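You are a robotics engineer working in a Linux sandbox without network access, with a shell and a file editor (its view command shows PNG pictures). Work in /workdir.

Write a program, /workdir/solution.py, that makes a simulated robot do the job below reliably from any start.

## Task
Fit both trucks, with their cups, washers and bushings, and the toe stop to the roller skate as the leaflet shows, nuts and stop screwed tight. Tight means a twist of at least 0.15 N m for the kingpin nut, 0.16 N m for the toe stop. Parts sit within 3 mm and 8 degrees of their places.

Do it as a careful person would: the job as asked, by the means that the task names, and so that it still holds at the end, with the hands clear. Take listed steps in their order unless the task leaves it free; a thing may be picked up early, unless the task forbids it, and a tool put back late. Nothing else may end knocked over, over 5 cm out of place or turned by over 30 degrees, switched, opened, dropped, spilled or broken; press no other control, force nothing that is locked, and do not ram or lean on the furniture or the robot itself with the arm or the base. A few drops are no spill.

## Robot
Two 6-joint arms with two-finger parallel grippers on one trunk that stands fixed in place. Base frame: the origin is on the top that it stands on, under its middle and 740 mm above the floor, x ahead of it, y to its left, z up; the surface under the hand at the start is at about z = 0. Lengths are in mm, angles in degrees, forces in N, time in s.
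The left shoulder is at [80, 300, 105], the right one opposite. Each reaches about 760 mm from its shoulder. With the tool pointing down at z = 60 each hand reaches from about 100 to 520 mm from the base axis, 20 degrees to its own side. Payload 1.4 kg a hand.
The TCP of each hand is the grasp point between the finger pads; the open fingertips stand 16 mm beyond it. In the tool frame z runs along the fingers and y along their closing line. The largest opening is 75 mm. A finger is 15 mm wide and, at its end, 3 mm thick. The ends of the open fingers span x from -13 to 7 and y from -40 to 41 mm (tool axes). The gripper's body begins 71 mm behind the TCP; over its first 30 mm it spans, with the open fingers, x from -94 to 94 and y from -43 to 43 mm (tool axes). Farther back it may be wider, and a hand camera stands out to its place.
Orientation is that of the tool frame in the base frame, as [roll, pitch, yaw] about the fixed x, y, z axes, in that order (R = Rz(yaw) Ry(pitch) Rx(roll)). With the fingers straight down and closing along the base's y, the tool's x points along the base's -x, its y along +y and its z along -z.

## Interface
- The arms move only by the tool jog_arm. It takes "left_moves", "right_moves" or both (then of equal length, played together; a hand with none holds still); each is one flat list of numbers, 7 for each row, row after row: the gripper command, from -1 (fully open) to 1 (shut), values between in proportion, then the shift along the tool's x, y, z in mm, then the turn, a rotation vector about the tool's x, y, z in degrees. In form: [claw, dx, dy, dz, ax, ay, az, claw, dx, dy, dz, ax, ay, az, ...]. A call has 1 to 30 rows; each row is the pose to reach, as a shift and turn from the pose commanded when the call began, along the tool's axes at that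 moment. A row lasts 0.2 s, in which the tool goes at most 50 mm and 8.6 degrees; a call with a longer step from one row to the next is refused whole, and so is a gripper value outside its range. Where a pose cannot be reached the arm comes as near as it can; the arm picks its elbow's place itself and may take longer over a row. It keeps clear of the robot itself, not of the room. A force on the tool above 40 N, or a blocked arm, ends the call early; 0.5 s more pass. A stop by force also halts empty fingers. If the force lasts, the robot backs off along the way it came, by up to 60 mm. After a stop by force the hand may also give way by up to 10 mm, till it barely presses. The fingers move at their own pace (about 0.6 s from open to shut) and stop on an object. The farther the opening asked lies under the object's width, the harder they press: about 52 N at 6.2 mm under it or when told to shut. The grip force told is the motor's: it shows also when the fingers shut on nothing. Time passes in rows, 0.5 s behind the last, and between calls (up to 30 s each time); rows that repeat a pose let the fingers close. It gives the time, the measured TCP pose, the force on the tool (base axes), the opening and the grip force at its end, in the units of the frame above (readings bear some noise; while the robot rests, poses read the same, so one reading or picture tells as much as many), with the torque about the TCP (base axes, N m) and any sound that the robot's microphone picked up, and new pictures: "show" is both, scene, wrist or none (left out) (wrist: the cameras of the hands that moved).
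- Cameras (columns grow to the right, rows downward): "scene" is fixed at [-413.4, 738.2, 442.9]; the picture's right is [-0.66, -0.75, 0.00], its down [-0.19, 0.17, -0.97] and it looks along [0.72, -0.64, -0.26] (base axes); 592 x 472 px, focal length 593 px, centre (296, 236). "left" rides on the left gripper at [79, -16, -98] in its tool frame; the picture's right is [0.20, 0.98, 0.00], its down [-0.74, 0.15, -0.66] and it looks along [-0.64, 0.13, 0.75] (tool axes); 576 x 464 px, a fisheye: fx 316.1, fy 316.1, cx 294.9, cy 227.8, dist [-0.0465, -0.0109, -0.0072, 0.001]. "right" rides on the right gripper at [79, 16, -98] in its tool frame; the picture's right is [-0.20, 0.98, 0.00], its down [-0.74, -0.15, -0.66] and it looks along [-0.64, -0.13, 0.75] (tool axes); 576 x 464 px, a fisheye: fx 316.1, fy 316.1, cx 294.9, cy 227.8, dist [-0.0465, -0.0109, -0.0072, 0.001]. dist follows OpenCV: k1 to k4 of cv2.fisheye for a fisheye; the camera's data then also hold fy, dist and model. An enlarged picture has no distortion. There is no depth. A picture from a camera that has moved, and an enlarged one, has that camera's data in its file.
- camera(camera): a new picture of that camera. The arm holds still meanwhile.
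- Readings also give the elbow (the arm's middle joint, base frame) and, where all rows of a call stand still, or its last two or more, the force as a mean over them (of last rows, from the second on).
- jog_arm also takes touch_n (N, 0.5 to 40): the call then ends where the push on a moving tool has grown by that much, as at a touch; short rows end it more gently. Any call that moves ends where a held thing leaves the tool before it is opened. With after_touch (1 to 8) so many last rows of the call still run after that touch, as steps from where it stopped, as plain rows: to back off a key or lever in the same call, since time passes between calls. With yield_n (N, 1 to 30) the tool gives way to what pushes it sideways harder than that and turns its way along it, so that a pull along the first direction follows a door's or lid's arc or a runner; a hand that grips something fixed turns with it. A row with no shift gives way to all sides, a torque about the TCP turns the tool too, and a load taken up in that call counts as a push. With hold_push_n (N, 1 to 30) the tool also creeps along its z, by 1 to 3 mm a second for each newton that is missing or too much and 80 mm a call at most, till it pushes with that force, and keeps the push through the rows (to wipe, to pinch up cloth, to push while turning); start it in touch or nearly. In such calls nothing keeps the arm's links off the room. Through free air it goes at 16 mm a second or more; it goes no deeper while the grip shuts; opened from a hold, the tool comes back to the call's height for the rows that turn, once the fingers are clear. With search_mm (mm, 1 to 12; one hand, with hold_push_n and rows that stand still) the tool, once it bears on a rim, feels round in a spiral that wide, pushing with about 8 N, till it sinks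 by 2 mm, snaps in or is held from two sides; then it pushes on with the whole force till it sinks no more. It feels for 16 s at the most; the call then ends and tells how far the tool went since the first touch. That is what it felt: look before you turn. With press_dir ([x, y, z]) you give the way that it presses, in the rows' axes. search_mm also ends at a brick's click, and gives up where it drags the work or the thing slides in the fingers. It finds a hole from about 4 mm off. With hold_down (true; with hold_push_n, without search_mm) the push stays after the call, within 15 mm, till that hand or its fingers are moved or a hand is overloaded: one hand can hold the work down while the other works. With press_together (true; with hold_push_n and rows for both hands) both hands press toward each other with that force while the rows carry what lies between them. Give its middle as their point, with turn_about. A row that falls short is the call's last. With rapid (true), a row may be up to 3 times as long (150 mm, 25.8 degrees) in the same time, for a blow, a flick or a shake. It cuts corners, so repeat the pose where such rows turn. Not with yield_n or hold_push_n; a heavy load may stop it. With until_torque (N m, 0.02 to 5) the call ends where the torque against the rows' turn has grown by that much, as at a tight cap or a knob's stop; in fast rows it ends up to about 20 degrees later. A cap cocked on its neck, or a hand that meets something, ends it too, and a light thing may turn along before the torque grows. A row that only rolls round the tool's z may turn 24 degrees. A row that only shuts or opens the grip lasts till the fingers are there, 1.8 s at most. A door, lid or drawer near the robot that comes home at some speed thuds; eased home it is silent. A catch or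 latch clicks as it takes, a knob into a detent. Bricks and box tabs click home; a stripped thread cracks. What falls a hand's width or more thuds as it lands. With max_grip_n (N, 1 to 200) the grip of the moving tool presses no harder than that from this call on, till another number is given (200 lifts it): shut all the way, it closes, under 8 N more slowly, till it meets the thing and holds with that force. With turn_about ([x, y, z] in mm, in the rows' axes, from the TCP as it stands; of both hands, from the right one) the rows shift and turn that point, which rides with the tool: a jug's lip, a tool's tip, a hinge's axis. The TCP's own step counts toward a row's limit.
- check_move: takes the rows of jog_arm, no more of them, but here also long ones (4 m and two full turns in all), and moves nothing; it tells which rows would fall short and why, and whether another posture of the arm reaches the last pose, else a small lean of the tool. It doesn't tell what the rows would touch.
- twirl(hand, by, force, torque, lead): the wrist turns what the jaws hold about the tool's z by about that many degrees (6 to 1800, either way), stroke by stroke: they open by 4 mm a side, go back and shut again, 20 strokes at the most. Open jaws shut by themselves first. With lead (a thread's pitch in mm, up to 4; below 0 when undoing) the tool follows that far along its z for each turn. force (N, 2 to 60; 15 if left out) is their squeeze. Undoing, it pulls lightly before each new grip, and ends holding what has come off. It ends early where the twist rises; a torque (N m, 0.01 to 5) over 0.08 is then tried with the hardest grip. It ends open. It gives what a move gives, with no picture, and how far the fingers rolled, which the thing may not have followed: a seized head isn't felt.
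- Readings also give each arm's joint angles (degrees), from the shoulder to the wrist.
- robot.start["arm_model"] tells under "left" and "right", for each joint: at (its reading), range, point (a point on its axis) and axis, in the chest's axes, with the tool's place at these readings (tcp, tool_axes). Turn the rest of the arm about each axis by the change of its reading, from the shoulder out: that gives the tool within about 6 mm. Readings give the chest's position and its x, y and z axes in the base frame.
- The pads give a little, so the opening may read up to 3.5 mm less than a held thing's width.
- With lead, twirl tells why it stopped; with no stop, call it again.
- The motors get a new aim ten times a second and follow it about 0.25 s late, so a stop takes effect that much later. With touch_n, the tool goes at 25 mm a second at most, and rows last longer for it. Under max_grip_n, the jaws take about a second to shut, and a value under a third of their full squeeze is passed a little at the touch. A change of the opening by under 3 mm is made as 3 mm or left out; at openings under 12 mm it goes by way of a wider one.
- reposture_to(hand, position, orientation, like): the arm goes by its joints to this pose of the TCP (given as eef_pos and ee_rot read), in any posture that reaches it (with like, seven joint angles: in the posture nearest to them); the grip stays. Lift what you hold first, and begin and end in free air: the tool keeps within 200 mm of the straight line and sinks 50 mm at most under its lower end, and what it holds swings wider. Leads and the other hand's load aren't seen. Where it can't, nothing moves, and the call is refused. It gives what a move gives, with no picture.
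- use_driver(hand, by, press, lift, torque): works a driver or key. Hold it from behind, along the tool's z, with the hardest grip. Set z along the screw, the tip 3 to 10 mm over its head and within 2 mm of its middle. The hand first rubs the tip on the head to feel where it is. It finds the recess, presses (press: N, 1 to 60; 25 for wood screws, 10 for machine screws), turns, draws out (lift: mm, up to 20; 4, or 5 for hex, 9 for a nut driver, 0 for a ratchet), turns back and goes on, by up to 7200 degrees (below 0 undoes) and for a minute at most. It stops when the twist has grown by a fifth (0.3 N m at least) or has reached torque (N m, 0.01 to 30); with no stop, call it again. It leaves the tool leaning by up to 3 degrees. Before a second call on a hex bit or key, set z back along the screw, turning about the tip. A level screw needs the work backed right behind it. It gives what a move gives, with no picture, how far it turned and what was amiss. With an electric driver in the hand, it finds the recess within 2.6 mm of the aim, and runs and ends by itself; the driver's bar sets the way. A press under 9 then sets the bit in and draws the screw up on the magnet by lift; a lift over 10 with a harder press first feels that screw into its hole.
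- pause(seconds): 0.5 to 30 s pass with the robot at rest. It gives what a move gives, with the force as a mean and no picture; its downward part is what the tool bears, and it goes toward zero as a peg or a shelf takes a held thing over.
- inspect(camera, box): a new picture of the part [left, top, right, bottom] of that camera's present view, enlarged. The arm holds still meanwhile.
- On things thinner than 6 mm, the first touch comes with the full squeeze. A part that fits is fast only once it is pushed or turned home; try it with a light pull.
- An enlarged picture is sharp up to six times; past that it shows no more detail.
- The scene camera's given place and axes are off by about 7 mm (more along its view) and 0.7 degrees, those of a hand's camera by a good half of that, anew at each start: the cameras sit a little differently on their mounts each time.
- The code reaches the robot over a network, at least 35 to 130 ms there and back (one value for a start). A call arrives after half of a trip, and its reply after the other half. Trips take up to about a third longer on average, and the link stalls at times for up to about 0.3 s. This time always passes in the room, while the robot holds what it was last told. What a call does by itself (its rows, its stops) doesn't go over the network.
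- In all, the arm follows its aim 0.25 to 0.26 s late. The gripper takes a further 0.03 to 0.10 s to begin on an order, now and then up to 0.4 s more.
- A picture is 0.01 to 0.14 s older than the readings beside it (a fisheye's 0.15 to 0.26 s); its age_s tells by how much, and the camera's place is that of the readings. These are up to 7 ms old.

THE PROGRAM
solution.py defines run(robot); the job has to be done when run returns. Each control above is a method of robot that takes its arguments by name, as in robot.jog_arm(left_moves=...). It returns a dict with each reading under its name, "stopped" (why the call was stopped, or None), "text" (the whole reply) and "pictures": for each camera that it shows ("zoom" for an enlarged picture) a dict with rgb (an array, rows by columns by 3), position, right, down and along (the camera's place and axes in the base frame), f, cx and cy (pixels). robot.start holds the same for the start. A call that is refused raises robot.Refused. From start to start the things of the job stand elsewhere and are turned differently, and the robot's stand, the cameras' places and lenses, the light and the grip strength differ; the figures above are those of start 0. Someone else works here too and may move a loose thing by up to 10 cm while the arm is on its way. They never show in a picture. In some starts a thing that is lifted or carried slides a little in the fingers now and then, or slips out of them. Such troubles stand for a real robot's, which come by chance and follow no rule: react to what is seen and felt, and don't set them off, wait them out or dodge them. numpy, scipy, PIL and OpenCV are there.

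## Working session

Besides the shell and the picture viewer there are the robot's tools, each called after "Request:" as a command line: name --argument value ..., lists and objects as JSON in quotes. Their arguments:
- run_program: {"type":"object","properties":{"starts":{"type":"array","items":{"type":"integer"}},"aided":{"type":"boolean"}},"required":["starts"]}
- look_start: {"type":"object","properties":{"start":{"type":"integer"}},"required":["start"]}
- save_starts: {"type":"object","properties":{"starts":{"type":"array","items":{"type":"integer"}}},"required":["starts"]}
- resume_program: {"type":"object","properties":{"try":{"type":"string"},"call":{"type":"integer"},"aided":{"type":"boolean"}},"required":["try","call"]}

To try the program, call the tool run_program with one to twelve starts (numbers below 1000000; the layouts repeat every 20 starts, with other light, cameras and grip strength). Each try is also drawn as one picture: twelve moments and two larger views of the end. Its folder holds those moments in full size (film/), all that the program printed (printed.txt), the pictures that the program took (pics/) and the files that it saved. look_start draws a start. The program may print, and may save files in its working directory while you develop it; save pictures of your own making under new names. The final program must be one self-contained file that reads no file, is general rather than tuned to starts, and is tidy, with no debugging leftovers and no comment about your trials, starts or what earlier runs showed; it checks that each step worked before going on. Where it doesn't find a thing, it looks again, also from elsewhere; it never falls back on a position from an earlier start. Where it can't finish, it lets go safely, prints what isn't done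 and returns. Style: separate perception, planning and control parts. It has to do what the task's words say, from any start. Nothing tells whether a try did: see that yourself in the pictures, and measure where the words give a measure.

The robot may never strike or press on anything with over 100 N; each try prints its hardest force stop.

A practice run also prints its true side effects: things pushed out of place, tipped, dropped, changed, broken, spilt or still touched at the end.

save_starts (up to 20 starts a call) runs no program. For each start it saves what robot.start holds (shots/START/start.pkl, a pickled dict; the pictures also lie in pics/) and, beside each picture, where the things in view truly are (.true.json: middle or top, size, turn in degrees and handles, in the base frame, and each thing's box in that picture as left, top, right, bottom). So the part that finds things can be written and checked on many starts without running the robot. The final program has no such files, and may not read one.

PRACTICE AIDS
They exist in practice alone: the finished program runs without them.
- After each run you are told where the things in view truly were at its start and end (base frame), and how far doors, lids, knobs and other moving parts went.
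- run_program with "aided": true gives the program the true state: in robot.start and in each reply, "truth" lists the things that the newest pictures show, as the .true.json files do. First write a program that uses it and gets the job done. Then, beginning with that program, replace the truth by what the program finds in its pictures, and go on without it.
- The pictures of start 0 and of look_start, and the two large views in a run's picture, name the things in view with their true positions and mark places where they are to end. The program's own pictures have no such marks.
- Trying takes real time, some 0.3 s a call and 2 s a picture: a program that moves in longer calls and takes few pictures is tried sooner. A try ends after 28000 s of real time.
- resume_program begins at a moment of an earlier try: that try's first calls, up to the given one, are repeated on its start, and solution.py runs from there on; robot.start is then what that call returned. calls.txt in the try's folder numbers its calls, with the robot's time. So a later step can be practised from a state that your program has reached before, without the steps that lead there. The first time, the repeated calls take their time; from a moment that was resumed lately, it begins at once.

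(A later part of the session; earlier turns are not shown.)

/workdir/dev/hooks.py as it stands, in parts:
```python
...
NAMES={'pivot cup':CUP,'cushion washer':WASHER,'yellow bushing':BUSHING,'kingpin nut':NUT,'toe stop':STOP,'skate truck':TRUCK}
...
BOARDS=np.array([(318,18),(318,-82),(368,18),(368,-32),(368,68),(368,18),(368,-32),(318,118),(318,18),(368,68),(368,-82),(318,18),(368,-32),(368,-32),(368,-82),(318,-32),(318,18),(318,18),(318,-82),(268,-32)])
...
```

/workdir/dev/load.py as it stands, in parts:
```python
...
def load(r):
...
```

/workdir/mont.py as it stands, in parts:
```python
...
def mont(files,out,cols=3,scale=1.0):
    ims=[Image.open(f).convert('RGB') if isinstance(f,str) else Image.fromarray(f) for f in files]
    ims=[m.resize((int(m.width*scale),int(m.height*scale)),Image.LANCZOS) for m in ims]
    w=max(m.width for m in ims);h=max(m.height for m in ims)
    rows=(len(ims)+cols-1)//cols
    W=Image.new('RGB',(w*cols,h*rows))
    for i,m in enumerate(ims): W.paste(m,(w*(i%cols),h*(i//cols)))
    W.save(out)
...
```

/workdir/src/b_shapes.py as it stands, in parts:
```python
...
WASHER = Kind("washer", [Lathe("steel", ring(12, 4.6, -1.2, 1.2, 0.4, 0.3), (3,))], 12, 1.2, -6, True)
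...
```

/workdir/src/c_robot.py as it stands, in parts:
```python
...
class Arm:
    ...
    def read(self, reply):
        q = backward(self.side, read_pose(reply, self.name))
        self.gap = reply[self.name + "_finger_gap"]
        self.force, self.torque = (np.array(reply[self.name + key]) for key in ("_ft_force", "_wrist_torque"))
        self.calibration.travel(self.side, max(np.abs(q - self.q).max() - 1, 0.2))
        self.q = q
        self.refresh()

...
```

```bash
cd /workdir && cat src/e_world.py src/f_space.py src/g_plan.py src/h_rig.py
```

```text
class Part:
    """A part that has been seen. `seat` is set once it is on the skate."""

    def __init__(self, kind, T):
        self.kind, self.frame, self.seat = kind, Frame(T), None

    @property
    def centre(self):
        return self.frame.world[:3, 3]

    @property
    def axis(self):
        return self.frame.world[:3, 2]

    def attach(self, parent):
        T = self.frame.world
        self.frame.parent, self.frame.T = parent, inverse(parent.world) @ T if parent else T

    def doubt(self, tilt, spin, sideways, height):
        """Lets fits move the part by about so much, reckoned about and along the vertical."""
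        R = block_diag(*[self.frame.world[:3, :3]] * 2)
        self.frame.expect(self.frame.T, R.T @ np.diag(np.square([tilt, tilt, spin, sideways, sideways, height])) @ R)


class World:
    """All that is known of the arms and the parts."""

    def __init__(self, start):
        self.calibration = Calibration()
        self.arms = [Arm(name, start, self.calibration) for name in SIDES]
        self.bench, self.skate, self.parts = Frame(ORIGIN), Frame(ORIGIN), []

    def other(self, arm):
        return self.arms[arm is self.arms[0]]

    def scene(self):
        return [(BENCH_SHAPE, self.bench), (SKATE_SHAPE, self.skate), *self.arms[0].scene(), *self.arms[1].scene(),
                *[(part.kind.shape, part.frame) for part in self.parts]]

    def find_mount(self, arm, pictures, nominal):
        """Finds where the camera sits on the hand, from the fingers' outlines."""
        arm.camera.prior, arm.camera.cov = nominal, np.diag(np.square([0.25, 0.25, 0.25, 3.5, 3.5, 3.5]))
        scale = pictures[0].focal[0] / arm.lens.focal[0]
        return Fit(pictures, arm.scene(), [arm.camera], list(arm.fingers.values()), 25 * scale,
                   (int(12 * scale), 8, 4), 24, 3)

    def ground_colours(self, picture, points, scene):
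        """The colours at a grid of points, and which of the points the picture shows."""
        C = picture.camera.world
        sight = points - C[:3, 3]
        seen = picture.shows(sight @ C[:3, :3]) & (norm(sight) < 520)
        seen[seen] = cast_rays(solids_of(scene), C[:3, 3], unit(sight[seen]))[0] > norm(sight[seen]) - 1
        return picture.colours(picture.sample(picture.project(points))), seen

    def find_board(self, pictures):
        """Places the robot roughly, from where the mat meets the table; gives the length of edge that shows."""
        self.calibration.origin, cell, band = ORIGIN, 5, 30
        grid = np.stack(np.meshgrid(np.arange(-100, 800, cell), np.arange(-800, 800, cell), MAT_TOP), -1)[:, :, 0]
        evidence = np.zeros(grid.shape[:2])
        for arm, picture in pictures.items():
            arm.refresh()
            colours, seen = self.ground_colours(picture, grid, arm.scene())
            wood = likeness("wood", *colours)
            evidence += seen * (0.5 * (1 - wood + likeness("mat", *colours)) - wood)

        def total(grown):
            size = 2 * ((MAT_HALF + grown) // cell).astype(int) + 1
            return cv2.boxFilter(evidence, -1, size.tolist(), normalize=False, borderType=cv2.BORDER_CONSTANT)

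        contrast = 2 * total(0) - total(-band) - total(band)
        best = np.unravel_index((contrast + 0.3 * total(0)).argmax(), contrast.shape)
        self.calibration.origin = shift(grid[best] * (-1, -1, 0))
        for arm in self.arms:
            arm.refresh()
        return contrast[best] * cell ** 2 / (2 * band)

    def find_cast(self, arm, picture):
        """Corrects the camera's colour cast from the mat."""
        grid = np.stack(np.meshgrid(*[np.arange(20 - half, half - 15, 8) for half in MAT_HALF], MAT_TOP), -1)[:, :, 0]
        (rg, gb, _), seen = self.ground_colours(picture, grid, self.scene())
        if seen.sum() > 150:
            arm.cast += np.median([rg[seen], gb[seen]], axis=1) - MAT_COLOUR

    def find_hand(self, arm, picture):
        """Corrects the calibration from the board and the skate, if the picture confirms them."""
        doubt = np.sqrt(np.diag(arm.tool.cov))
        reach = int(np.clip(2.5 * picture.focal[0] * (norm(doubt[:3]) * DEG + norm(doubt[3:]) / 250), 10, 50))
        fit = Fit([picture], self.scene(), [arm.tool], [self.bench, self.skate], 0, (reach, 8, 4), 32, 4)
        confirmed = fit.outlines[0].hits.sum() > 25 and fit.outlines[0].hits.mean() > 0.35
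        if confirmed:
            arm.learn(fit)
        for each in self.arms:
            each.refresh()
        return confirmed

    def find_part(self, part, pictures, sweep_mm):
        """Fits a loose part that is about where it is believed to be; gives the share of its edges seen."""
        scale = pictures[0].focal[0] / norm(part.centre - pictures[0].camera.world[:3, 3])
        fit = Fit(pictures, self.scene(), [part.frame], None, sweep_mm * scale, (int(2.5 * scale + 4), 8, 4), 24, 5)
        return fit.support(part.frame)

    def find_at_skate(self, part, pictures, sweep_mm):
        """Fits the hands to the skate, then a part; gives the share of its edges seen in each picture."""
        scene, landmarks = self.scene(), [self.skate]
        for arm, picture in pictures.items():
            scale = picture.focal[0] / norm(part.centre - picture.camera.world[:3, 3])
            Fit([picture], scene, [arm.tool], landmarks, 6 * scale, (int(2 * scale), 8), 24, 7)
            Fit([picture], scene, [part.frame], None, sweep_mm * scale, (int(2 * scale),), 24, 7)
        fit = Fit(list(pictures.values()), scene, [part.frame] + [arm.tool for arm in pictures],
                  landmarks + [part.frame], 0, (16, 6, 4), 24, 6)
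        for view, arm in enumerate(pictures):
            if fit.support(self.skate, view) > 0.25:
                arm.learn(fit)
        return [fit.support(part.frame, view) for view in range(len(pictures))]


# ======================================================================================
# Planning
# ======================================================================================

class Obstacles:
    """Boxes (pose, three half sizes) and upright drums (pose, radius and half height)."""

    def __init__(self, items):
        self.poses = np.array([T for T, _ in items])
        self.round = np.array([len(half) == 2 for _, half in items])
        self.half = np.array([(half[0], half[-2], half[-1]) for _, half in items], float)

    def _distances(self, points, which):
        T = self.poses[which]
        R = T[:, :3, :3]
        local = (points @ np.hstack(R)).reshape(points.shape[:-1] + (len(T), 3))
        local = np.abs(local - np.einsum("ki,kij->kj", T[:, :3, 3], R))
        drum = self.round[which]
        local[..., drum, 0] = local[..., drum, 1] = norm(local[..., drum, :2])
        beyond = local - self.half[which]
        inside = np.minimum(beyond.max(-1), 0)
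        beyond[..., drum, 1] = 0
        return norm(np.maximum(beyond, 0)) + inside

    def clearance(self, T, spheres, enough=40.0):
        """The gap between the obstacles and spheres that ride on each of the poses T (n, 4, 4)."""
        result = np.full(len(T), enough)
        for group in np.array_split(spheres, -(-len(spheres) // 24)):
            middle = group.mean(0, keepdims=True)
            bound = (norm(group[:, :3] - middle[:, :3]) + group[:, 3]).max()
            near = self._distances(place_beads(T, middle)[:, 0], slice(None)) - bound < result[:, None]
            for k in np.flatnonzero(near.any(0)):
                rows = near[:, k]
                gaps = self._distances(place_beads(T[rows], group), [k])[..., 0] - group[:, 3]
                result[rows] = np.minimum(result[rows], gaps.min(1))
        return result


class Space:
    """Where one arm, with its opening and its load, may go while the other stands still."""

    def __init__(self, arm, obstacles, other=(), gap=None):
        self.arm, self.other, self.base = arm, other, arm.calibration.base
        things = obstacles + [(self.base @ T, half) for T, half in MAST]
        self.things, self.obstacles = Obstacles(things), Obstacles(things + FLOORS)
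        self.hand = arm.hand(gap)

    def hand_clearance(self, T):
        return self.obstacles.clearance(T, self.hand)

    def arm_clearance(self, q):
        """The gap of the links to the room, and of the whole arm to itself and the other arm."""
        q = np.atleast_2d(q)
        links = [self.base @ T for T in link_poses(self.arm.side, q)[:5]] + [self.arm.true_pose(q)]
        groups = LINK_BEADS + [coarse(self.hand)]
        centres = [place_beads(T, group) for T, group in zip(links, groups)]

        def apart(i, others, radii):
            squares = ((centres[i] ** 2).sum(-1)[..., None] + (others ** 2).sum(-1)[..., None, :]
                       - 2 * centres[i] @ np.swapaxes(others, -1, -2))
            return (np.sqrt(np.abs(squares)) - groups[i][:, 3:] - radii).min((1, 2))

        gaps = [self.obstacles.clearance(links[i], groups[i]) for i in (1, 2, 3, 4)]
        gaps += [apart(i, centres[k], groups[k][:, 3]) + 8 for i, k in ((5, 0), (5, 1), (3, 0), (4, 0))]
        if len(self.other):
            gaps += [apart(i, self.other[:, :3], self.other[:, 3]) - 12 for i in (1, 2, 3, 4, 5)]
        return np.min(gaps, 0)

    def clearance(self, q):
        q = np.atleast_2d(q)
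        return np.minimum(self.hand_clearance(self.arm.true_pose(q)), self.arm_clearance(q))

    def route(self, start, goal, margin=18.0):
        """Joint waypoints from start to goal, or None."""
        ends = np.array([start, goal])
        spots, gaps = forward(self.arm.side, ends)[:, :3, 3], self.clearance(ends)

        def free(a, b):
            q = np.linspace(a, b, int(np.abs((b - a) * [1, 1, 1, 0.6, 0.5, 0.3]).max() / 1.5) + 2)
            away = norm(forward(self.arm.side, q)[:, None, :3, 3] - spots)
            return (self.clearance(q) > np.minimum((gaps - 1.5 + 0.15 * away).min(1), margin)).all()

        if free(start, goal):
            return [goal]
        rng = np.random.default_rng(1)
        scale = rng.uniform(0.2, 1, (400, 1)) * [35, 35, 40, 35, 30, 40]
        vias = start + (goal - start) * rng.uniform(0, 1, (400, 1)) + rng.standard_normal((400, 6)) * scale
        vias = vias[(slack(vias) > 3) & (vias[:, 2] > 30)]
        vias = vias[self.clearance(vias) > margin + 8]
        vias = vias[np.argsort(norm(vias - start) + norm(vias - goal))]
        outward, inward = [], []
        for via in vias:
            leaves, arrives = free(start, via), free(via, goal)
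            if leaves and arrives:
                return [via, goal]
            outward += [via] * int(leaves)
            inward += [via] * int(arrives)
            if min(len(outward), len(inward)) >= 6:
                break
        pairs = sorted(itertools.product(outward[:12], inward[:12]),
                       key=lambda p: norm(p[0] - start) + norm(p[1] - p[0]) + norm(goal - p[1]))
        return next(([a, b, goal] for a, b in pairs if free(a, b)), None)


class Seat:
    """Where a part is to end. Over its `pose`, the part first meets the skate at the height `entry`
    and is let go at the height `release`."""

    def __init__(self, name, kind, base, height, entry, release):
        self.name, self.kind, self.pose = name, kind, base @ shift(EZ * height)
        self.entry, self.release = entry - height, release - height

    def at(self, height):
        return shift(EZ * height) @ self.pose


def seats():
    """The leaflet's steps, in their order."""
    axles = [pin @ turn(EZ * yaw) for pin, yaw in zip(PINS, (90, -90))]
    layers = [("cup", CUP, SOCKETS, 7.9, SOCKET_TOP + 7.9, 7.9),
              ("lower washer", WASHER, PINS, 5.2, PIN_TOP + 1.2, 30),
              ("lower bushing", BUSHING, PINS, 12.4, PIN_TOP + 6, 30),
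              ("truck", TRUCK, axles, 21, PIN_TOP + 2.6, 21),
              ("upper bushing", BUSHING, PINS, 29.6, PIN_TOP + 6, 44),
              ("upper washer", WASHER, PINS, 36.8, PIN_TOP + 1.2, 45),
              ("nut", NUT, PINS, 43.5, PIN_TOP + 5.5, 43.5)]
    return [Seat(f"{end} {name}", kind, base, *heights) for name, kind, bases, *heights in layers
            for end, base in zip(("rear", "front"), bases)] + [Seat("toe stop", STOP, BOSS, 29.1, BOSS_TOP + 19, 29.1)]


LEANS = np.array([-75, -60, -45, -30, -15, 0, 12, 22, 28, 34, 40, 46, 53, 62, 75, 88])
BEARINGS = np.arange(-180, 180, 6)
LIFT = 50.0


class Grip:
    """The tool's pose in a part's frame. The pads are over `spot`, and the fingertips as low as it is."""

    def __init__(self, spot, bearing, lean, width, cost):
        T = pose(aim(bearing, lean)) @ shift(-PAD)
        self.pose = shift(spot - EZ * apply(T, TIP_CORNERS)[:, 2].min()) @ T
        self.lean, self.width, self.cost = lean, width, cost


def grips(kind):
    """The ways to hold a part, cheapest first. Round parts take these turned about z as well."""
    if kind is TRUCK:
        found = [Grip((x, 0, -4), 180, lean, 15, abs(lean - 58) / 20)
                 for lean, x in ((44, 41.8), (50, 41.7), (56, 41.5), (64, 41.1), (75, 40.3), (88, 39))]
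        found += [Grip((27.6, 0, 3.6), bearing, lean, 23, 1 + abs(lean - 38) / 20)
                  for lean in LEANS[abs(LEANS) < 50] for bearing in (-90, 90)]
    else:
        found = [Grip((x, 0, kind.grip_floor + z), 0, lean, 2 * kind.radius, (abs(x) + z) / 3 + abs(lean - 38) / 20)
                 for lean in LEANS for x, z in ((0, 0), (0, 2), (-3, 0), (3, 0))]
    return sorted(found, key=lambda grip: grip.cost)


def spins(kind, degrees=BEARINGS):
    return ORIGIN[None] if kind is TRUCK else pose(rot(np.asarray(degrees)[:, None] * EZ))


def raised(T, height):
    return shift(EZ * height) @ T


def withdrawn(T, distance):
    """Tool poses moved upward, square to the line on which the fingers close."""
    closing = T[..., :3, 1]
    return shift(distance * unit(EZ - closing * closing[..., 2:])) @ T


class Planner:
    """Chooses grips, postures and viewpoints."""

    def __init__(self, world):
        self.world, self.rng = world, np.random.default_rng(0)

    def space(self, arm, gap=None, target=None, other=None):
        """`target` is a part that the fingers may touch, `other` the postures of the other arm to avoid."""
        obstacles = FIXTURES + [(part.frame.world @ T, half) for part in self.world.parts if not part.frame.parent
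                                for T, half in (part.kind.guards if part is target else part.kind.bulk)]
        return Space(arm, obstacles, () if other is None else self.world.other(arm).body(other), gap)

    @staticmethod
    def strain(space, stages, leeway=0.0):
        """What it costs to take the tool through poses of shape (stages, choices, 4, 4); infinite where it can't."""
        cost, alive = np.zeros(len(stages[0])), np.arange(len(stages[0]))
        for T in stages[0], stages[-1]:
            if len(alive):
                room = slack(space.arm.solve(T[alive]))
                cost[alive] += ramp(room, 16, 3)
                alive = alive[room > 4.5 - leeway]
        for T in stages:
            if len(alive):
                alive = alive[space.hand_clearance(T[alive]) > 0.3 - leeway]
        for T in stages[0], stages[-1]:
            if len(alive):
                gaps = space.arm_clearance(space.arm.solve(T[alive]))
                cost[alive] += ramp(gaps, 20, 3) + 2 * ramp(space.things.clearance(T[alive], space.hand), 10, 0)
                alive = alive[gaps > 4 - leeway]
        return np.where(np.isin(np.arange(len(cost)), alive), cost, np.inf)

    def placing(self, arm, grip, width, seat, leeway=0.0):
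        """The cost of bringing a part to its seat in this grip, and the part's pose there."""
        space = self.space(arm)
        space.hand = hand_beads(arm.side, width + 6)
        poses = seat.pose @ spins(seat.kind)
        cost = self.strain(space, [raised(poses @ grip, h) for h in (seat.release, seat.entry, seat.entry + 15)], leeway)
        if seat.kind in (NUT, STOP):
            stroke = np.zeros(len(cost))
            for i in np.tile(np.flatnonzero(np.isfinite(cost)), 2):
                stroke[i] = stroke[i - 1] + 6
            cost = np.where(stroke > 35, cost / 4 + 400 / np.clip(stroke, 1, 130), np.inf)
            self.stroke = stroke[cost.argmin()] - 6
        else:
            cost = cost + np.abs(arm.solve(poses @ grip)[:, 4] - 90) / 30
        return cost.min(), poses[cost.argmin()]

    def swinging(self, arm, seat, grip, heights, margin):
        """The widest clockwise swing about a seat in this grip: its angle, and the part's pose at its start."""
        space = self.space(arm)
        space.hand = hand_beads(arm.side, 2 * seat.kind.radius + margin)
        poses = seat.pose @ spins(seat.kind)
        free = np.isfinite(self.strain(space, [raised(poses @ grip, h) for h in heights], -2))
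        sweep = np.full(len(free), -6)
        for i in np.tile(np.flatnonzero(free), 2):
            sweep[i] = sweep[i - 1] + 6
        return sweep.max(), poses[sweep.argmax()]

    def picking(self, arm, part, onward):
        """The cheapest way to take a part, as (cost, the part's pose, grip, opening).

        `onward(grip)` is the cost of what follows. The pose is turned so that the grip applies to it.
        """
        kind, best = part.kind, (np.inf,)
        faces = [part.frame.world @ turn(EX * flip) for flip in (0, 180)[:1 + kind.two_sided]]
        poses = np.concatenate([T @ spins(kind, np.arctan2(T[2, 1], T[2, 0]) / DEG + BEARINGS[::2]) for T in faces])
        space = self.space(arm, target=part)
        for grip in grips(kind):
            T = poses @ grip.pose
            level = np.flatnonzero((np.abs(T[:, 2, 1]) < 0.55) & (T[:, 2, 2] < -0.3))
            for margin, extra in ((14, 0), (7, 1.5)):
                if len(level) and grip.cost + extra < best[0]:
                    space.hand = hand_beads(arm.side, grip.width + margin)
                    cost = self.strain(space, [withdrawn(T[level], h) for h in (0, 6, 12, 20, LIFT)])
                    cost += 6 * np.abs(T[level, 2, 1]) + grip.cost + extra
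                    if cost.min() < best[0] and cost.min() + onward(grip) < best[0]:
                        best = (cost.min() + onward(grip), poses[level[cost.argmin()]], grip, grip.width + margin)
        return best

    def viewpoints(self, space, target, elevations, distances, count=4000):
        """Free postures in which the arm's camera has the target beside its fingers, and the camera's poses."""
        arm, draw = space.arm, lambda low, high: self.rng.uniform(low, high, (count, 1))
        R = rot(draw(0, 360) * EZ) @ rot((90 + draw(*elevations)) * EY)
        eyes = target - R[:, :, 2] * draw(*distances)
        cameras = pose(R @ rot(draw(0, 360) * EZ) @ rot(draw(-18, 18) * EY - draw(17, 26) * EX), eyes)
        T = cameras @ inverse(arm.camera.T)
        chosen = np.flatnonzero(slack(backward(arm.side, inverse(space.base) @ T)) > 3)[:300]
        if not len(chosen):
            return np.zeros((0, 6)), cameras[:0]
        q = arm.solve(T[chosen])
        free = (slack(q) > 3) & (space.clearance(q) > 18)
        return q[free], cameras[chosen][free]

    def watching(self, arm, worker_postures, scene, spots, across):
        """A posture from which the arm sees these spots, as nearly square to `across` as it can."""
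        target = spots.mean(0)
        q, cameras = self.viewpoints(self.space(arm, other=worker_postures), target, (8, 40), (150, 250), 8000)
        solids, costs = solids_of(scene), []
        for eye in cameras[:, :3, 3]:
            hidden = cast_rays(solids, eye, unit(spots - eye))[0] < norm(spots - eye) - 22
            sight = unit(target - eye)
            costs.append(8 * hidden.mean() + 4 * (unit(sight[:2]) @ unit(across[:2])) ** 2 + 3 * abs(sight[2] + 0.35)
                         + norm(target - eye) / 100)
        return q[np.argmin(costs)] if costs else None


# ======================================================================================
# Control
# ======================================================================================

class Trouble(Exception):
    """A step didn't work."""


class Rig:
    """Moves the arms and takes pictures."""

    RUN_UP = np.array([1.0, 0, 0, 0, 1.5, 1.5])

    def __init__(self, robot, world, planner):
        self.robot, self.world, self.planner = robot, world, planner

    def play(self, arm, postures, opening=None, **options):
        """Commands one posture a row; gives the reason for a stop, if there was one."""
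        openings = np.minimum(np.broadcast_to(arm.opening if opening is None else opening, len(postures)), WIDE_OPEN)
        postures, arm.opening = np.array(postures), openings[-1]
        while len(postures):
            poses = forward(arm.side, postures[:30])
            twists = to_twist(inverse(arm.goal) @ poses)
            count = int(np.cumprod(norm(twists[:, :3]) < 165).sum())
            rows = np.c_[1 - 2 * openings[:count] / WIDE_OPEN, twists[:count, 3:], twists[:count, :3]]
            reply = self.robot.jog_arm(**{arm.name + "_moves": rows.ravel().tolist()}, **options)
            for step in np.diff([backward(arm.side, arm.goal), *postures[:count]], axis=0):
                arm.backlash = np.clip(arm.backlash + step / 0.35, -1, 1)
            for each in self.world.arms:
                each.read(reply)
            if reply["stopped"]:
                arm.goal = forward(arm.side, arm.q)
                return reply["stopped"]
            arm.goal, postures, openings = poses[count - 1], postures[count:], openings[count:]
        return None

    @staticmethod
    def glide(arm, start, end):
        """Postures from start to end that begin and end gently and keep to the limits of a row."""
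        for count in itertools.count(1):
            share = 0.5 - 0.5 * np.cos(np.linspace(0.4, np.pi - 0.4, count + 1)) / np.cos(0.4)
            postures = start + (end - start) * share[:, None]
            poses = forward(arm.side, postures)
            steps = to_twist(inverse(poses[:-1]) @ poses[1:])
            if norm(steps[:, :3]).max() < 8.2 and norm(steps[:, 3:]).max() < 46:
                return list(postures[1:])

    def follow(self, arm, waypoints, opening=None, **options):
        waypoints = [backward(arm.side, arm.goal), *waypoints]
        stop = self.play(arm, sum((self.glide(arm, a, b) for a, b in zip(waypoints, waypoints[1:])), []),
                         opening, **options)
        if stop:
            raise Trouble(f"the {arm.name} arm was stopped: {stop}")

    def travel(self, arm, q, opening=None):
        """Goes to a posture, round whatever is in the way."""
        space = self.planner.space(arm, max(arm.gap, opening or 0), other=self.world.other(arm).q)
        route = space.route(arm.q, q) if slack(q) > 0 else None
        if route is None:
            raise Trouble(f"the {arm.name} arm has no way to go")
        self.follow(arm, route + [q], opening)

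    def settle(self, arm, T, above=8.0):
        """Brings the tool to a pose by the same run-up each time, so that friction and backlash repeat."""
        high, middle, low = arm.solve(np.array([raised(T, share * above) for share in (1, 0.4, 0)])) + arm.lag
        self.follow(arm, [high - self.RUN_UP] * 2 + [high] * 2 + [middle, low, low])
        arm.lag = np.clip(low - arm.q, -3, 3)

    def slide(self, arm, T, start, end, pace=4.0, opening=None, **options):
        """Moves straight up or down between two heights over a pose, `pace` mm a row."""
        heights = np.linspace(start, end, int(abs(end - start) / pace) + 2)[1:]
        self.follow(arm, arm.solve(np.array([raised(T, height) for height in heights])) + arm.lag, opening, **options)

    def grip(self, arm, opening, rows=3, **options):
        self.follow(arm, [backward(arm.side, arm.goal)] * rows, opening, **options)

    def picture(self, arm):
        return Picture(self.robot.camera(camera=arm.name)["pictures"][arm.name], arm.camera, arm.cast)

    def close_up(self, arm, centre, radius):
        """An enlarged picture of a sphere."""
        sight = apply(inverse(arm.camera.world), centre)
        half = np.clip(arm.lens.focal[0] * radius / norm(sight), 40, 200)
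        middle = np.clip(arm.lens.pixels(sight), half, arm.lens.size - half)
        corners = [int(v) for v in (*(middle - half), *(middle + half))]
        return Picture(self.robot.inspect(camera=arm.name, box=corners)["pictures"]["zoom"], arm.camera, arm.cast)
```

```bash
cd /workdir && cat x2.py x3.py x4.py dev/hooks.py dev/rec.py dev/load.py dev/cp.py env.py dev/viz.py dev/fake.py mk.sh nn.sh mont.py
```

```text
def trueparts(world,B):
    for t in Rec.me.truth:
        k=NAMES.get(t['name']);c=np.array(t['centre'])-B
        if k and t['tilt'] in (0,1,179,180):
            T=pose(rot(EZ*t['yaw']),c)@shift((-13.5,0,0) if k is TRUCK else (0,0,0))
            if c[2]<60 and all(norm(p.centre-T[:3,3])>8 for p in world.parts): world.parts.append(Part(k,T))
PARK=np.array([-10,0,95,75,90,0.])
class Job:
    def __init__(s,robot):
        s.world=World(robot.start);s.planner=Planner(s.world);s.rig=Rig(robot,s.world,s.planner)
    def look(s,arm,t,el,d):
        q,C=s.planner.viewpoints(s.planner.space(arm,other=s.world.other(arm).q),np.array(t,float),el,d)
        if not len(q): note('no view',t);return
        s.rig.travel(arm,q[norm(q-arm.q).argmin()]);p=s.rig.picture(arm);s.hand(arm,p);return p
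    def hand(s,arm,p):
        T=arm.tool.T;sd=np.sqrt(np.diag(arm.tool.cov));ok=s.world.find_hand(arm,p);snap('hand');note('hand',arm.name,ok,'%.2f'%Fit.last.outlines[0].hits.mean(),to_twist(inverse(T)@arm.tool.T),sd)
    def park(s,arm):
        if norm(arm.q-PARK)>5: s.rig.travel(arm,PARK)
    def pick(s,seat):
        w,pl,rig=s.world,s.planner,s.rig;best=(np.inf,)
        for arm in w.arms:
            cache={}
            def onward(i):
                if i not in cache: cache[i]=pl.placing(arm,i.pose,i.width,seat)[0]
                return cache[i]
            for part in w.parts:
                if part.kind is seat.kind and not part.seat and (part.kind is not TRUCK or part.centre[1]*seat.pose[1,3]>0):
                    r=pl.picking(arm,part,onward)
                    if r[0]<best[0]: best=r+(arm,part)
        cost,T,grip,gap,arm,part=best;s.width=grip.width;grip=grip.pose;part.frame.T=T;note('PICK',seat.name,arm.name,'cost %.1f'%cost,part.centre,'lean %.0f'%angle_between(grip[:3,2],-EZ),gap,arm.solve(T@grip))
        s.park(w.other(arm));rig.travel(arm,arm.solve(raised(T@grip,LIFT)),gap);s.hand(arm,rig.picture(arm));arm.lag=np.zeros(6);rad=85 if part.kind is TRUCK else part.kind.radius+22
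        for h in (LIFT,16):
            if h<LIFT:
                for i in range(2): rig.settle(arm,raised(part.frame.T@grip,h));note(' settle',(arm.tool.T-raised(part.frame.T@grip,h))[:3,3],arm.lag)
            part.doubt(3 if part.kind is TRUCK else .5,3 if part.kind is TRUCK else .01,4,.7);sup=w.find_part(part,[rig.close_up(arm,part.centre,rad)],8);snap('part');note(' part %.2f'%sup,*truth_near(part))
        G=part.frame.T@grip;rig.slide(arm,G,16,0);note(' down',(arm.tool.T-G)[:3,3],arm.force)
        rig.grip(arm,0,max_grip_n=GRIP[part.kind]);part.attach(arm.tool);arm.held=part;note(' gap',arm.gap,(arm.tool.T-G)[:3,3]);part.frame.T[1,3]=inverse(grip)[1,3]
        rig.slide(arm,G,0,LIFT,8);note(' gap',arm.gap)
        return arm,part
    def measure(s,arm,part,seat,first):
        w,rig=s.world,s.rig;c=(part.centre+[*seat.pose[:2,3],203])/2+EZ*6;R=block_diag(*[part.frame.T[:3,:3]]*2)
        part.frame.expect(part.frame.T,R.T@np.diag(np.square([3,6,3,2,1,2]))@R);T0=part.frame.T;E=[a.tool.T for a in w.arms]
        sup=w.find_at_skate(part,{a:rig.close_up(a,c,70 if part.kind is TRUCK else 48) for a in (arm,w.other(arm))},6 if first else 0);snap('sk')
        note(' seen',np.array(sup),np.array([Fit.last.support(w.skate,v) for v in (0,1)]),'inhand',R@to_twist(inverse(T0)@part.frame.T),'tools',*[(a.tool.T-e)[:3,3] for a,e in zip(w.arms,E)]);note('   ',part.centre-seat.pose[:3,3],part.axis[:2]/DEG,*(truth_near(part) or [0]))
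    def target(s,part,seat,P):
        if part.kind is TRUCK: return seat.pose@inverse(part.frame.T)
        return pose(rot_onto((P@part.frame.T)[:3,2],EZ)@(P@part.frame.T)[:3,:3],seat.pose[:3,3])@inverse(part.frame.T)
    def align(s,arm,part,seat):
        w,pl,rig=s.world,s.planner,s.rig;o=w.other(arm)
        cost,S=pl.placing(arm,inverse(part.frame.T),s.width,seat,3);note('PLACE',cost);P=S@inverse(part.frame.T)
        rig.travel(arm,arm.solve(raised(P,seat.entry+15)));arm.lag=np.zeros(6);rig.settle(arm,raised(P,seat.entry+10))
        post=arm.solve(np.array([raised(P,h) for h in (seat.release,seat.entry+15)]));spots=np.array([seat.at(seat.entry)[:3,3]+8*heading(a)+EZ*z for a in (0,90,180,270) for z in (-12,0)])
        q=pl.watching(o,post,[x for x in w.scene() if o.tool not in x[1].chain()],spots,spots.mean(0)-arm.camera.world[:3,3]);rig.travel(o,q,75)
        for i in range(5):
            s.measure(arm,part,seat,i==0);P=s.target(part,seat,P)
            if i>0 and norm((part.centre-seat.pose[:3,3])[:2])<.6: break
            rig.settle(arm,raised(P,seat.entry+3));note(' settle',(arm.tool.T-raised(P,seat.entry+3))[:3,3],arm.lag)
        return P
    def state(s,arm,part,seat,tag): note(' ',tag,part.centre-seat.pose[:3,3],'F',arm.force,'M',arm.torque,'gap',arm.gap)
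    def place(s,arm,part,seat):
        w,rig=s.world,s.rig;P=s.align(arm,part,seat);h=seat.entry+3
        if part.kind is TRUCK:
            rig.slide(arm,P,h,16,3);h=16;s.measure(arm,part,seat,False);P=s.target(part,seat,P)
        low=seat.release-(2 if seat.release<1 else 0)
        rig.slide(arm,P,h,low,2);s.state(arm,part,seat,'low');s.measure(arm,part,seat,False)
        if part.kind is CUP:
            for k in range(2): rig.slide(arm,P,low,low-3,2);low-=3;s.state(arm,part,seat,'push')
            s.measure(arm,part,seat,False);rig.slide(arm,P,low,0,2);low=0
        rig.grip(arm,s.width+7);part.attach(None);arm.held=None;part.seat=seat;part.frame.T=seat.pose.copy()
        rig.slide(arm,P,low,seat.entry+15,8);s.measure(arm,part,seat,True);checkpoint(s)
GRIP={CUP:25,WASHER:25,BUSHING:20,TRUCK:200,NUT:25,STOP:25}
def tr(part,seat):
    C=[t for t in Rec.me.truth if NAMES.get(t['name']) is part.kind and t['centre'][2]>200]
    return (C[0]['centre'][2],C[0]['yaw']) if C else None
def ring_q(arm,P,seat,h,A): return list(arm.solve(np.array([turn(-EZ*a,seat.pose[:3,3])@raised(P,h) for a in A])))
def rep(arm,part,seat,P,tag,st):
    c=seat.pose[:3,3];T=arm.tool.T@inverse(P);note(tag,st or '','F',arm.force.round(),'M',arm.torque,'g',arm.gap,'p',(apply(T,c)-c).round(1),'a %.0f'%-rotvec(T[:3,:3])[2],tr(part,seat))
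def ease(n): return (.5-.5*np.cos(np.linspace(.5,np.pi-.5,n+1))/np.cos(.5))[1:]
def screw(s,arm,part,seat,P,S,h,N,G):
    rig=s.rig;here=lambda:[backward(arm.side,arm.goal)]
    st=rig.play(arm,ring_q(arm,P,seat,h-2,np.linspace(0,S,15)[1:]),0,max_grip_n=G);rep(arm,part,seat,P,'first',st)
    for k in range(N):
        h-=1.25*S/360;b=ring_q(arm,P,seat,h,S-S*ease(7));f=ring_q(arm,P,seat,h,S*ease(7))
        st=rig.play(arm,here()+b+b[-1:]+f,[s.width+13]*8+[0]*8,rapid=True);rep(arm,part,seat,P,'fast %d h%.1f'%(k,h),st)
    hits=0
    for k in range(10):
        h=max(h-1.25*S/360,0)
        rig.play(arm,here()+ring_q(arm,P,seat,h,-rotvec((arm.tool.T@inverse(P))[:3,:3])[2]*(1-ease(7))),s.width+13,rapid=True)
        if hits==0:
            st=rig.play(arm,here()+ring_q(arm,P,seat,h,np.linspace(0,S,15)[1:]),0,until_torque=.2);rep(arm,part,seat,P,'slow',st);hits+=bool(st) or k==7
        else:
            for a in range(12,S+1,12):
                st=rig.play(arm,here()*(a==12)+ring_q(arm,P,seat,h,[a-6,a]),0);rep(arm,part,seat,P,' step',st)
                if abs(arm.torque[2])>.7: break
            break
    rig.grip(arm,s.width+13,1);part.attach(None);arm.held=None;part.seat=seat;part.frame.T=seat.pose.copy();arm.lag=np.zeros(6);rig.slide(arm,arm.tool.T,0,35,8)
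def run(robot):
    robot=Rec(robot)
    try:
        B=BOARD[0]=np.array([368,18,0.]);s=restore(9,360);w=s.world;arm,part,seat,P=s.keep
        for rnd in (0,1):
            if rnd:
                seat=seats()[14];arm,part=s.pick(seat);P=s.align(arm,part,seat)
            h=(7.6,5)[rnd];s.rig.slide(arm,P,seat.entry+3,h-3,2);rep(arm,part,seat,P,'push',None)
            if rnd: s.park(w.other(arm))
            screw(s,arm,part,seat,P,int(s.planner.stroke),h,(16,8)[rnd],(200,25)[rnd])
    except Exception: note(_tb.format_exc())
OVER=np.array([0,-30,110,84,85,0.])
def run(robot):
    robot=Rec(robot)
    try:
        note('wall',_tm.time(),_os.getpid());s=Job(robot);w=s.world;rig=s.rig
        for a in w.arms:
            a.nominal=a.camera.T;w.find_mount(a,[Picture(robot.start['pictures'][a.name],a.camera)],a.nominal);rig.follow(a,[OVER])
        pics={a:rig.picture(a) for a in w.arms};note('edge',w.find_board(pics),-w.calibration.origin[:3,3],true_board())
        for a in w.arms:
            s.hand(a,pics[a]);w.find_cast(a,pics[a]);note('cast',a.cast)
        done=[]
        for a in w.arms:
            g=a.side
            for t,el,d in (((-100,300*g,12),(65,88),(220,270)),((70,320*g,12),(50,80),(220,270)),((-130,90*g,12),(55,85),(220,280))):
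                if s.look(a,t,el,d) is None: continue
                checkpoint(w)
                for x in list(Rec.me.truth):
                    k=NAMES.get(x['name']);c=x['centre']-true_board()
                    if k and norm((c-t)[:2])<135 and all(norm(c-p)>5 for p in done) and (k is not WASHER or c[1]>280):
                        done.append(c);robot.tag=x;rig.close_up(a,c,95 if k is TRUCK else 40);robot.tag=None
            rig.travel(a,OVER)
        note('wall',_tm.time(),len(done))
    except Exception: note(_tb.format_exc())


def _ov(o):
    im=o.picture.rgb.clip(0,255).astype(np.uint8).copy();hits=getattr(o,'hits',np.ones(len(o.uv)))
    for u,a,h,w in zip(o.uv,o.along,hits,o.weight):
        if w>0: cv2.line(im,tuple(((u-a*1.2)*16).astype(int).tolist()),tuple(((u+a*1.2)*16).astype(int).tolist()),(0,255,255) if h>0.3 else (255,0,0),1,cv2.LINE_AA,4)
    return im
_fit0=Fit.__init__
def _fit1(s,*a,**k):
    _fit0(s,*a,**k);Fit.last=s
Fit.__init__=_fit1
def snap(name):
    for i,o in enumerate(Fit.last.outlines): cv2.imwrite('ov_%04d_%s%d.jpg'%(Rec.me.n,name,i),_ov(o)[::-1,::-1,::-1])
class _P(_pk.Pickler):
    def persistent_id(s,o):
        if isinstance(o,Kind): return 'K'+o.name
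        if isinstance(o,type) and globals().get(o.__name__) is o and o.__module__==Kind.__module__: return 'C'+o.__name__
        if isinstance(o,Rec): return 'R'
class _U(_pk.Unpickler):
    def persistent_load(s,i):
        if i=='R': return Rec.me
        return globals()[i[1:]] if i[0]=='C' else {k.name:k for k in (CUP,WASHER,BUSHING,NUT,STOP,TRUCK)}[i[1:]]
def checkpoint(o):
    with open('cp_%04d.pkl'%Rec.me.n,'wb') as f: _P(f).dump((Rec.me.n,o))
def restore(run,n):
    import glob
    Rec.me.n,o=_U(open(glob.glob('/workdir/runs/%03d_*/cp_%04d.pkl'%(run,n))[0],'rb')).load();return o
NAMES={'pivot cup':CUP,'cushion washer':WASHER,'yellow bushing':BUSHING,'kingpin nut':NUT,'toe stop':STOP,'skate truck':TRUCK}
BOARD=[np.zeros(3)]
def truth_near(part):
    c=apply(part.frame.world,(13.5,0,0) if part.kind is TRUCK else (0,0,0));C=[t for t in Rec.me.truth if NAMES.get(t['name']) is part.kind]
    if not C: return None
    t=min(C,key=lambda t:norm(t['centre']-BOARD[0]-c));return 'est',c,'tilt %.1f'%angle_between(part.axis,EZ),'truth',t['centre']-BOARD[0],t['tilt'],t['yaw']
BOARDS=np.array([(318,18),(318,-82),(368,18),(368,-32),(368,68),(368,18),(368,-32),(318,118),(318,18),(368,68),(368,-82),(318,18),(368,-32),(368,-32),(368,-82),(318,-32),(318,18),(318,18),(318,-82),(268,-32)])
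def true_board():
    for t in Rec.me.truth:
        if t['name']=='skate kit board': BOARD[0]=np.r_[t['centre'][:2],0.]
    return BOARD[0]


import pickle as _pk, time as _tm, traceback as _tb, os as _os
np.set_printoptions(precision=2,suppress=True,linewidth=200)
_T0=_tm.time()
class Rec:
    me=None
    def __init__(s,robot):
        s._r=robot;s.start=robot.start;s.Refused=robot.Refused;s.n=0;s.f=open('log.pkl','wb');s.t=0;s.truth={};Rec.me=s;s.tag=None;s._put('start',{},robot.start)
    def _put(s,name,kw,r):
        if isinstance(r,dict):
            s.t=r.get('time_s',s.t);s.truth=r.get('truth',s.truth);true_board()
            r=dict(r,pictures={c:dict(p,rgb=cv2.imencode('.png',p['rgb'],[cv2.IMWRITE_PNG_COMPRESSION,1])[1] if KEEP else (p['rgb'].shape,int(p['rgb'].astype(np.int64).sum()))) for c,p in (r.get('pictures') or {}).items()})
        _pk.dump(dict(n=s.n,name=name,kw=kw,r=r,tag=s.tag),s.f);s.f.flush()
    def __getattr__(s,name):
        def call(**kw):
            s.n+=1
            try: r=getattr(s._r,name)(**kw)
            except s.Refused as e:
                s._put(name,kw,str(e));note('REFUSED',name,e);raise
            s._put(name,kw,r);return r
        return call
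KEEP=False
def note(*a):
    with open('notes.txt','a') as f: print('[%d %.0fs %.0f]'%(Rec.me.n,Rec.me.t,_tm.time()-_T0),*a,file=f)
import pickle,glob,sys,time,json,os
sys.path.insert(0,'/workdir')
from mont import mont
np.set_printoptions(precision=2,suppress=True,linewidth=200)
class LazyPic(dict):
    def __getitem__(s,k):
        return cv2.imread(dict.__getitem__(s,'file'))[...,::-1].copy() if k=='rgb' else dict.__getitem__(s,k)
def rundir(r): return glob.glob('/workdir/runs/%03d_*'%r)[0] if isinstance(r,int) else r
def load(r):
    d=rundir(r);L=[]
    with open(d+'/log.pkl','rb') as f:
        while True:
            try: L.append(pickle.load(f))
            except EOFError: break
    if isinstance(L[0],list): L=[dict(e,r=dict(e['r'],pictures=e['pics'])) for e in L[0] if 'pics' in e]
    F={c:sorted(glob.glob(d+'/pics/*_%s.png'%c),key=lambda f:int(os.path.basename(f).split('_')[0])) for c in ('left','right','scene','zoom')}
    for e in L[::-1]:
        if isinstance(e['r'],dict):
            for c,p in list(e['r']['pictures'].items()): e['r']['pictures'][c]=LazyPic(p,file=F[c].pop() if F[c] else None)
    return L
def campose(p): return pose(Rotation.from_matrix(np.array([p['right'],p['down'],p['along']]).T).as_matrix(),p['position'])
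def readpose(r,h): return pose(Rotation.from_euler('xyz',r[h+'_ee_rot'],degrees=True).as_matrix(),r[h+'_eef_pos'])
exec(open('/workdir/env.py').read());exec(open('/workdir/dev/rec.py').read());exec(open('/workdir/dev/hooks.py').read())
class _R: n=0;t=0;truth=[]
Rec.me=_R()
def note(*a): print(*a)
import glob as _g
for _f in sorted(_g.glob('/workdir/src/*.py'))+['/workdir/dev/viz.py','/workdir/dev/load.py','/workdir/dev/bundle.py']: exec(compile(open(_f).read(),_f,'exec'))
def overlay(o,scale=1):
    im=cv2.resize(o.picture.rgb.clip(0,255).astype(np.uint8),None,fx=scale,fy=scale,interpolation=cv2.INTER_CUBIC)
    hits=getattr(o,'hits',np.ones(len(o.uv)))
    for u,a,h,w in zip(o.uv,o.along,hits,o.weight):
        if w==0: continue
        p=(u+0.5)*scale-0.5
        cv2.line(im,tuple(((p-a*1.2*scale)*16).astype(int).tolist()),tuple(((p+a*1.2*scale)*16).astype(int).tolist()),(0,255,255) if h>0.3 else (255,0,0),1,cv2.LINE_AA,4)
    return im
def rectify(pic,T,xr,yr,ppm=8,grid=5,gamma=1):
    xs=np.arange(xr[0],xr[1],1/ppm);ys=np.arange(yr[1],yr[0],-1/ppm);G=np.stack(np.broadcast_arrays(xs[None],ys[:,None],0.),-1)
    im=((pic.sample(pic.project(apply(T,G))).clip(0,255)/255)**gamma*255).astype(np.uint8);o=im.copy()
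    for x in range(-(-xr[0]//grid)*grid,xr[1],grid):
        u=int((x-xr[0])*ppm);cv2.line(o,(u,0),(u,9999),(255,0,0) if x==0 else (0,90,255),1)
        if x%(2*grid)==0: cv2.putText(im,str(x),(u+2,12),0,.4,(255,0,0),1);cv2.putText(o,str(x),(u+2,12),0,.4,(255,0,0),1)
    for y in range(-(-yr[0]//grid)*grid,yr[1],grid):
        v=int((yr[1]-y)*ppm);cv2.line(o,(0,v),(9999,v),(255,0,0) if y==0 else (0,90,255),1)
        if y%(2*grid)==0: cv2.putText(im,str(y),(2,v-2),0,.4,(255,0,0),1);cv2.putText(o,str(y),(2,v-2),0,.4,(255,0,0),1)
    return (im*.65+o*.35).astype(np.uint8)
# crude offline stand-in: follows commands exactly, returns a fixed picture
import pickle,os,sys,numpy as np
os.makedirs('/tmp/fake',exist_ok=True);os.chdir('/tmp/fake');os.system('rm -f *')
exec(compile(open('/workdir/solution.py').read(),'/workdir/solution.py','exec'))
import json,glob
class Fake:
    class Refused(Exception): pass
    def __init__(s,n):
        s.start=pickle.load(open('/workdir/shots/%d/start.pkl'%n,'rb'));T=[]
        for f in glob.glob('/workdir/shots/%d/pics/*.true.json'%n):
            j=json.load(open(f));T+=j if isinstance(j,list) else j['things']
        s.start['truth']=T;s.r=dict(s.start,stopped=None);s.T={h:read_pose(s.r,h) for h in SIDES}
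    def jog_arm(s,**k):
        for h in SIDES:
            if h+'_moves' in k:
                R=np.reshape(k[h+'_moves'],(-1,7));P=from_twist(np.r_[np.zeros((1,6)),R[:,[4,5,6,1,2,3]]]);d=to_twist(inverse(P[:-1])@P[1:]);m=3 if k.get('rapid') else 1
                assert norm(d[:,:3]).max()<8.6*m and norm(d[:,3:]).max()<50*m
                T=s.T[h]=s.T[h]@P[-1];s.r.update({h+'_eef_pos':T[:3,3],h+'_ee_rot':Rotation.from_matrix(T[:3,:3]).as_euler('xyz',degrees=True),h+'_finger_gap':max(37.5*(1-R[-1,0]),20),'time_s':s.r['time_s']+.5+.2*len(R)})
        return dict(s.r,pictures={})
    def camera(s,camera): return dict(pictures={camera:s.start['pictures'][camera]})
    def inspect(s,camera,box): return dict(pictures={'zoom':dict(s.start['pictures'][camera],rgb=s.start['pictures'][camera]['rgb']*0)})
    def pause(s,**k): return dict(s.r,pictures={})
FK=Fake(int(sys.argv[1]));_rs=restore
def restore(*a):
    o=_rs(*a)
    for arm in o.world.arms:
        T=FK.T[arm.name]=arm.goal.copy();FK.r.update({arm.name+'_eef_pos':T[:3,3],arm.name+'_ee_rot':Rotation.from_matrix(T[:3,:3]).as_euler('xyz',degrees=True)})
    return o
import warnings;warnings.simplefilter('ignore')
run(FK)
cat src/*.py dev/rec.py dev/hooks.py "$@" > solution.py
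sed -E 's/ +/ /g; s/\[ /[/g; s/ \]/]/g; s/\.0([],)])/\1/g; s/est \[[^]]*\] //; s/^\[([0-9]+) ([0-9]+)s [0-9]+\]/\1 \2s/' runs/$1*/notes.txt
import sys
from PIL import Image
def mont(files,out,cols=3,scale=1.0):
    ims=[Image.open(f).convert('RGB') if isinstance(f,str) else Image.fromarray(f) for f in files]
    ims=[m.resize((int(m.width*scale),int(m.height*scale)),Image.LANCZOS) for m in ims]
    w=max(m.width for m in ims);h=max(m.height for m in ims)
    rows=(len(ims)+cols-1)//cols
    W=Image.new('RGB',(w*cols,h*rows))
    for i,m in enumerate(ims): W.paste(m,(w*(i%cols),h*(i//cols)))
    W.save(out)
if __name__=='__main__':
    mont(sys.argv[3:],'/workdir/pics/m.png',int(sys.argv[1]),float(sys.argv[2]))
```

```bash
cd /workdir && cat > t1.py <<'EOF'
exec(open('dev/cp.py').read())
for s in (0,7,8,9,10,11,13,14,15,17,18,19):
    L=load('runs/012_start%d'%s);B=np.r_[BOARDS[s],0]
    T=L[0]['r']['truth']
    seen={}
    for e in L:
        for t in e['r'].get('truth',[]):
            if t['name'] in NAMES: seen[(t['name'],tuple(np.round(np.array(t['centre'])/20).astype(int)))]=t
    print(s,len(L),sum(e['name']=='inspect' for e in L),sum(e['name']=='camera' for e in L),len(seen),' '.join('%s(%d,%d,%d|%d)'%(NAMES[t['name']].name[:2],*(t['centre']-B),t['tilt']) for t in seen.values() if NAMES[t['name']] is not WASHER))
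EOF
python3 t1.py; ls runs/012_start0 runs/012_start0/pics | head -60 | tr '\n' ' '
```

```text
0 21 2 8 15 cu(-119,-21,20|0) bu(-138,339,6|0) tr(76,312,26|25) bu(-91,70,18|0) cu(-55,-211,20|0) bu(-141,-97,11|38) tr(82,-335,21|30) bu(-29,-247,18|0) nu(-139,254,11|53) to(-135,-189,19|0) nu(-99,203,18|0)
7 19 0 8 15 cu(-67,151,20|0) bu(-79,190,18|0) tr(53,305,26|26) bu(-27,354,10|90) cu(-127,-186,20|0) bu(-149,-77,10|90) tr(73,-294,26|26) bu(160,-238,6|180) nu(-143,-22,10|90) to(-38,-257,31|0) nu(-109,84,18|0)
8 20 1 8 15 cu(-96,-10,20|0) bu(-47,245,18|0) tr(81,321,22|19) cu(-129,-111,20|0) bu(87,-327,18|0) tr(45,-245,32|0) bu(-14,-305,18|0) nu(-140,97,11|39) nu(-114,36,18|0) to(-139,-169,19|92) bu(-139,317,11|50)
9 19 0 8 15 cu(-39,-201,20|0) bu(-140,250,11|44) tr(45,235,32|0) bu(-47,300,18|0) cu(-113,112,20|0) bu(-47,-245,18|0) tr(82,-281,26|26) bu(-47,-300,18|0) nu(-56,249,18|0) nu(-127,14,18|0) to(-123,-152,31|0)
10 19 0 8 15 cu(-101,-20,20|0) bu(-35,176,18|0) tr(130,253,25|62) bu(-47,300,18|0) cu(-102,61,20|0) bu(21,-223,18|0) tr(90,-302,22|19) bu(20,-328,18|0) nu(-47,237,18|0) nu(-143,132,10|90) to(-43,-189,31|0)
11 19 0 8 15 cu(-116,-122,20|0) bu(-109,10,18|0) tr(75,302,22|19) bu(-32,356,6|180) cu(-36,146,20|0) bu(57,-327,18|0) tr(45,-245,32|0) bu(98,-312,18|0) nu(-92,186,18|0) nu(-96,-55,18|0) to(-48,-185,31|92)
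13 19 0 8 15 cu(-121,357,7|92) tr(45,235,32|0) bu(-47,300,18|0) cu(-138,-300,8|0) bu(119,-314,18|0) tr(45,-245,32|0) bu(-139,-102,11|51) nu(-110,28,18|0) nu(-74,157,18|0) to(57,-321,31|0) bu(-120,170,18|0)
14 19 0 8 15 cu(-83,78,20|0) bu(-88,27,18|0) tr(74,287,26|26) bu(-30,347,10|90) cu(-84,-37,20|0) bu(16,-329,18|0) tr(83,-255,26|26) bu(-150,-219,10|90) nu(-144,-107,10|90) nu(-100,180,18|0) to(-95,-175,35|0)
15 21 2 8 15 cu(-109,105,20|0) bu(-148,337,10|90) tr(85,315,26|27) bu(-50,167,18|0) cu(-23,-257,20|0) bu(-52,-142,18|0) tr(48,-309,26|26) bu(-53,-186,18|0) nu(-119,5,18|0) to(-194,-166,19|180) nu(-114,178,18|0)
17 19 0 8 15 cu(-65,350,7|92) tr(56,347,21|26) bu(-115,81,18|0) cu(-61,186,20|0) bu(55,-346,10|90) tr(45,-245,32|0) bu(-9,-307,18|0) nu(-93,4,18|0) nu(-140,-32,11|39) to(-193,-173,19|180) bu(-109,189,18|0)
18 20 1 8 15 cu(-151,-31,7|90) bu(-47,163,18|0) tr(59,325,22|19) bu(-48,281,18|0) cu(-90,-3,20|0) bu(-140,-259,11|47) tr(96,-356,21|28) bu(48,-256,20|10) nu(-106,-111,18|0) nu(-122,156,18|0) to(-42,-249,31|0)
19 20 1 8 15 cu(-113,164,20|0) bu(-44,144,18|0) tr(-4,379,27|15) bu(-34,298,18|0) cu(-107,17,20|0) bu(-91,-61,18|0) tr(124,-273,22|19) bu(-119,-203,18|0) nu(-100,120,18|0) nu(-43,190,18|0) to(7,-251,31|0)
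runs/012_start0: calls.txt cp_0006.pkl cp_0008.pkl cp_0012.pkl cp_0015.pkl cp_0017.pkl cp_0019.pkl film film.png log.pkl notes.txt ov_0004_hand0.jpg ov_0006_hand0.jpg ov_0008_hand0.jpg ov_0012_hand0.jpg ov_0015_hand0.jpg ov_0017_hand0.jpg ov_0019_hand0.jpg pics printed.txt solution.py  runs/012_start0/pics: 000_left.json 000_left.png 000_right.json 000_right.png 000_scene.json 000_scene.png 003_left.json 003_left.png 004_right.json 004_right.png 007_left.json 007_left.png 009_left.json 009_left.png 010_zoom.json 010_zoom.png 011_zoom.json 011_zoom.png 013_left.json 013_left.png 017_right.json 017_right.png 019_right.json 019_right.png 022_right.json 022_right.png 
```

```bash
cd /workdir && python3 - <<'EOF'
from mont import mont
import glob,cv2
F=[f for f in sorted(glob.glob('runs/012_start17/pics/*.png')) if '000_' not in f and 'zoom' not in f]
mont([cv2.imread(f)[::-1,::-1,::-1].copy() for f in F],'pics/m.png',3,1.0)
EOF
cat runs/012_start17/notes.txt
```

```text
[0 0s 0] wall 1798962816.876416 3286
[4 4s 7] edge 1012.5923535259338 [325.  10.  -0.] [0. 0. 0.]
[4 4s 7] hand left True 0.57 [-1.34  1.18 -0.63 -3.98 -4.17  4.19] [ 2.17  2.6   3.74 23.44 21.62  8.28]
[4 4s 7] cast [0.04 0.05]
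[4 4s 7] hand right True 0.63 [-1.32  0.96  3.4   4.87  1.32 -2.16] [ 2.14  2.6   3.52 18.17  7.92  7.08]
[4 4s 7] cast [0.02 0.  ]
[6 6s 10] hand left True 0.56 [ 0.16 -0.13 -0.1  -1.16 -0.76 -1.02] [0.47 0.39 0.43 1.65 1.59 1.16]
[8 8s 13] hand left True 0.61 [ 0.17  0.13  0.2   0.62 -2.68 -0.07] [0.38 0.49 0.5  1.42 2.3  2.54]
[10 10s 16] hand left True 0.57 [-0.08 -0.17  0.22 -3.14  0.4  -0.6 ] [0.55 0.46 0.51 1.99 1.8  1.7 ]
[13 14s 21] hand right True 0.75 [ 0.36 -0.15 -0.09 -2.37 -0.27 -0.76] [0.44 0.48 0.47 1.7  1.39 1.84]
[15 16s 24] hand right True 0.74 [-0.17  0.15  0.03  0.63  0.59  0.26] [0.44 0.45 0.47 1.76 1.89 1.37]
[17 19s 28] hand right True 0.85 [ 0.41 -0.38 -0.06 -1.56  0.08  0.24] [0.48 0.43 0.51 1.73 1.47 1.33]
[18 22s 30] wall 1798962846.720071 0
```

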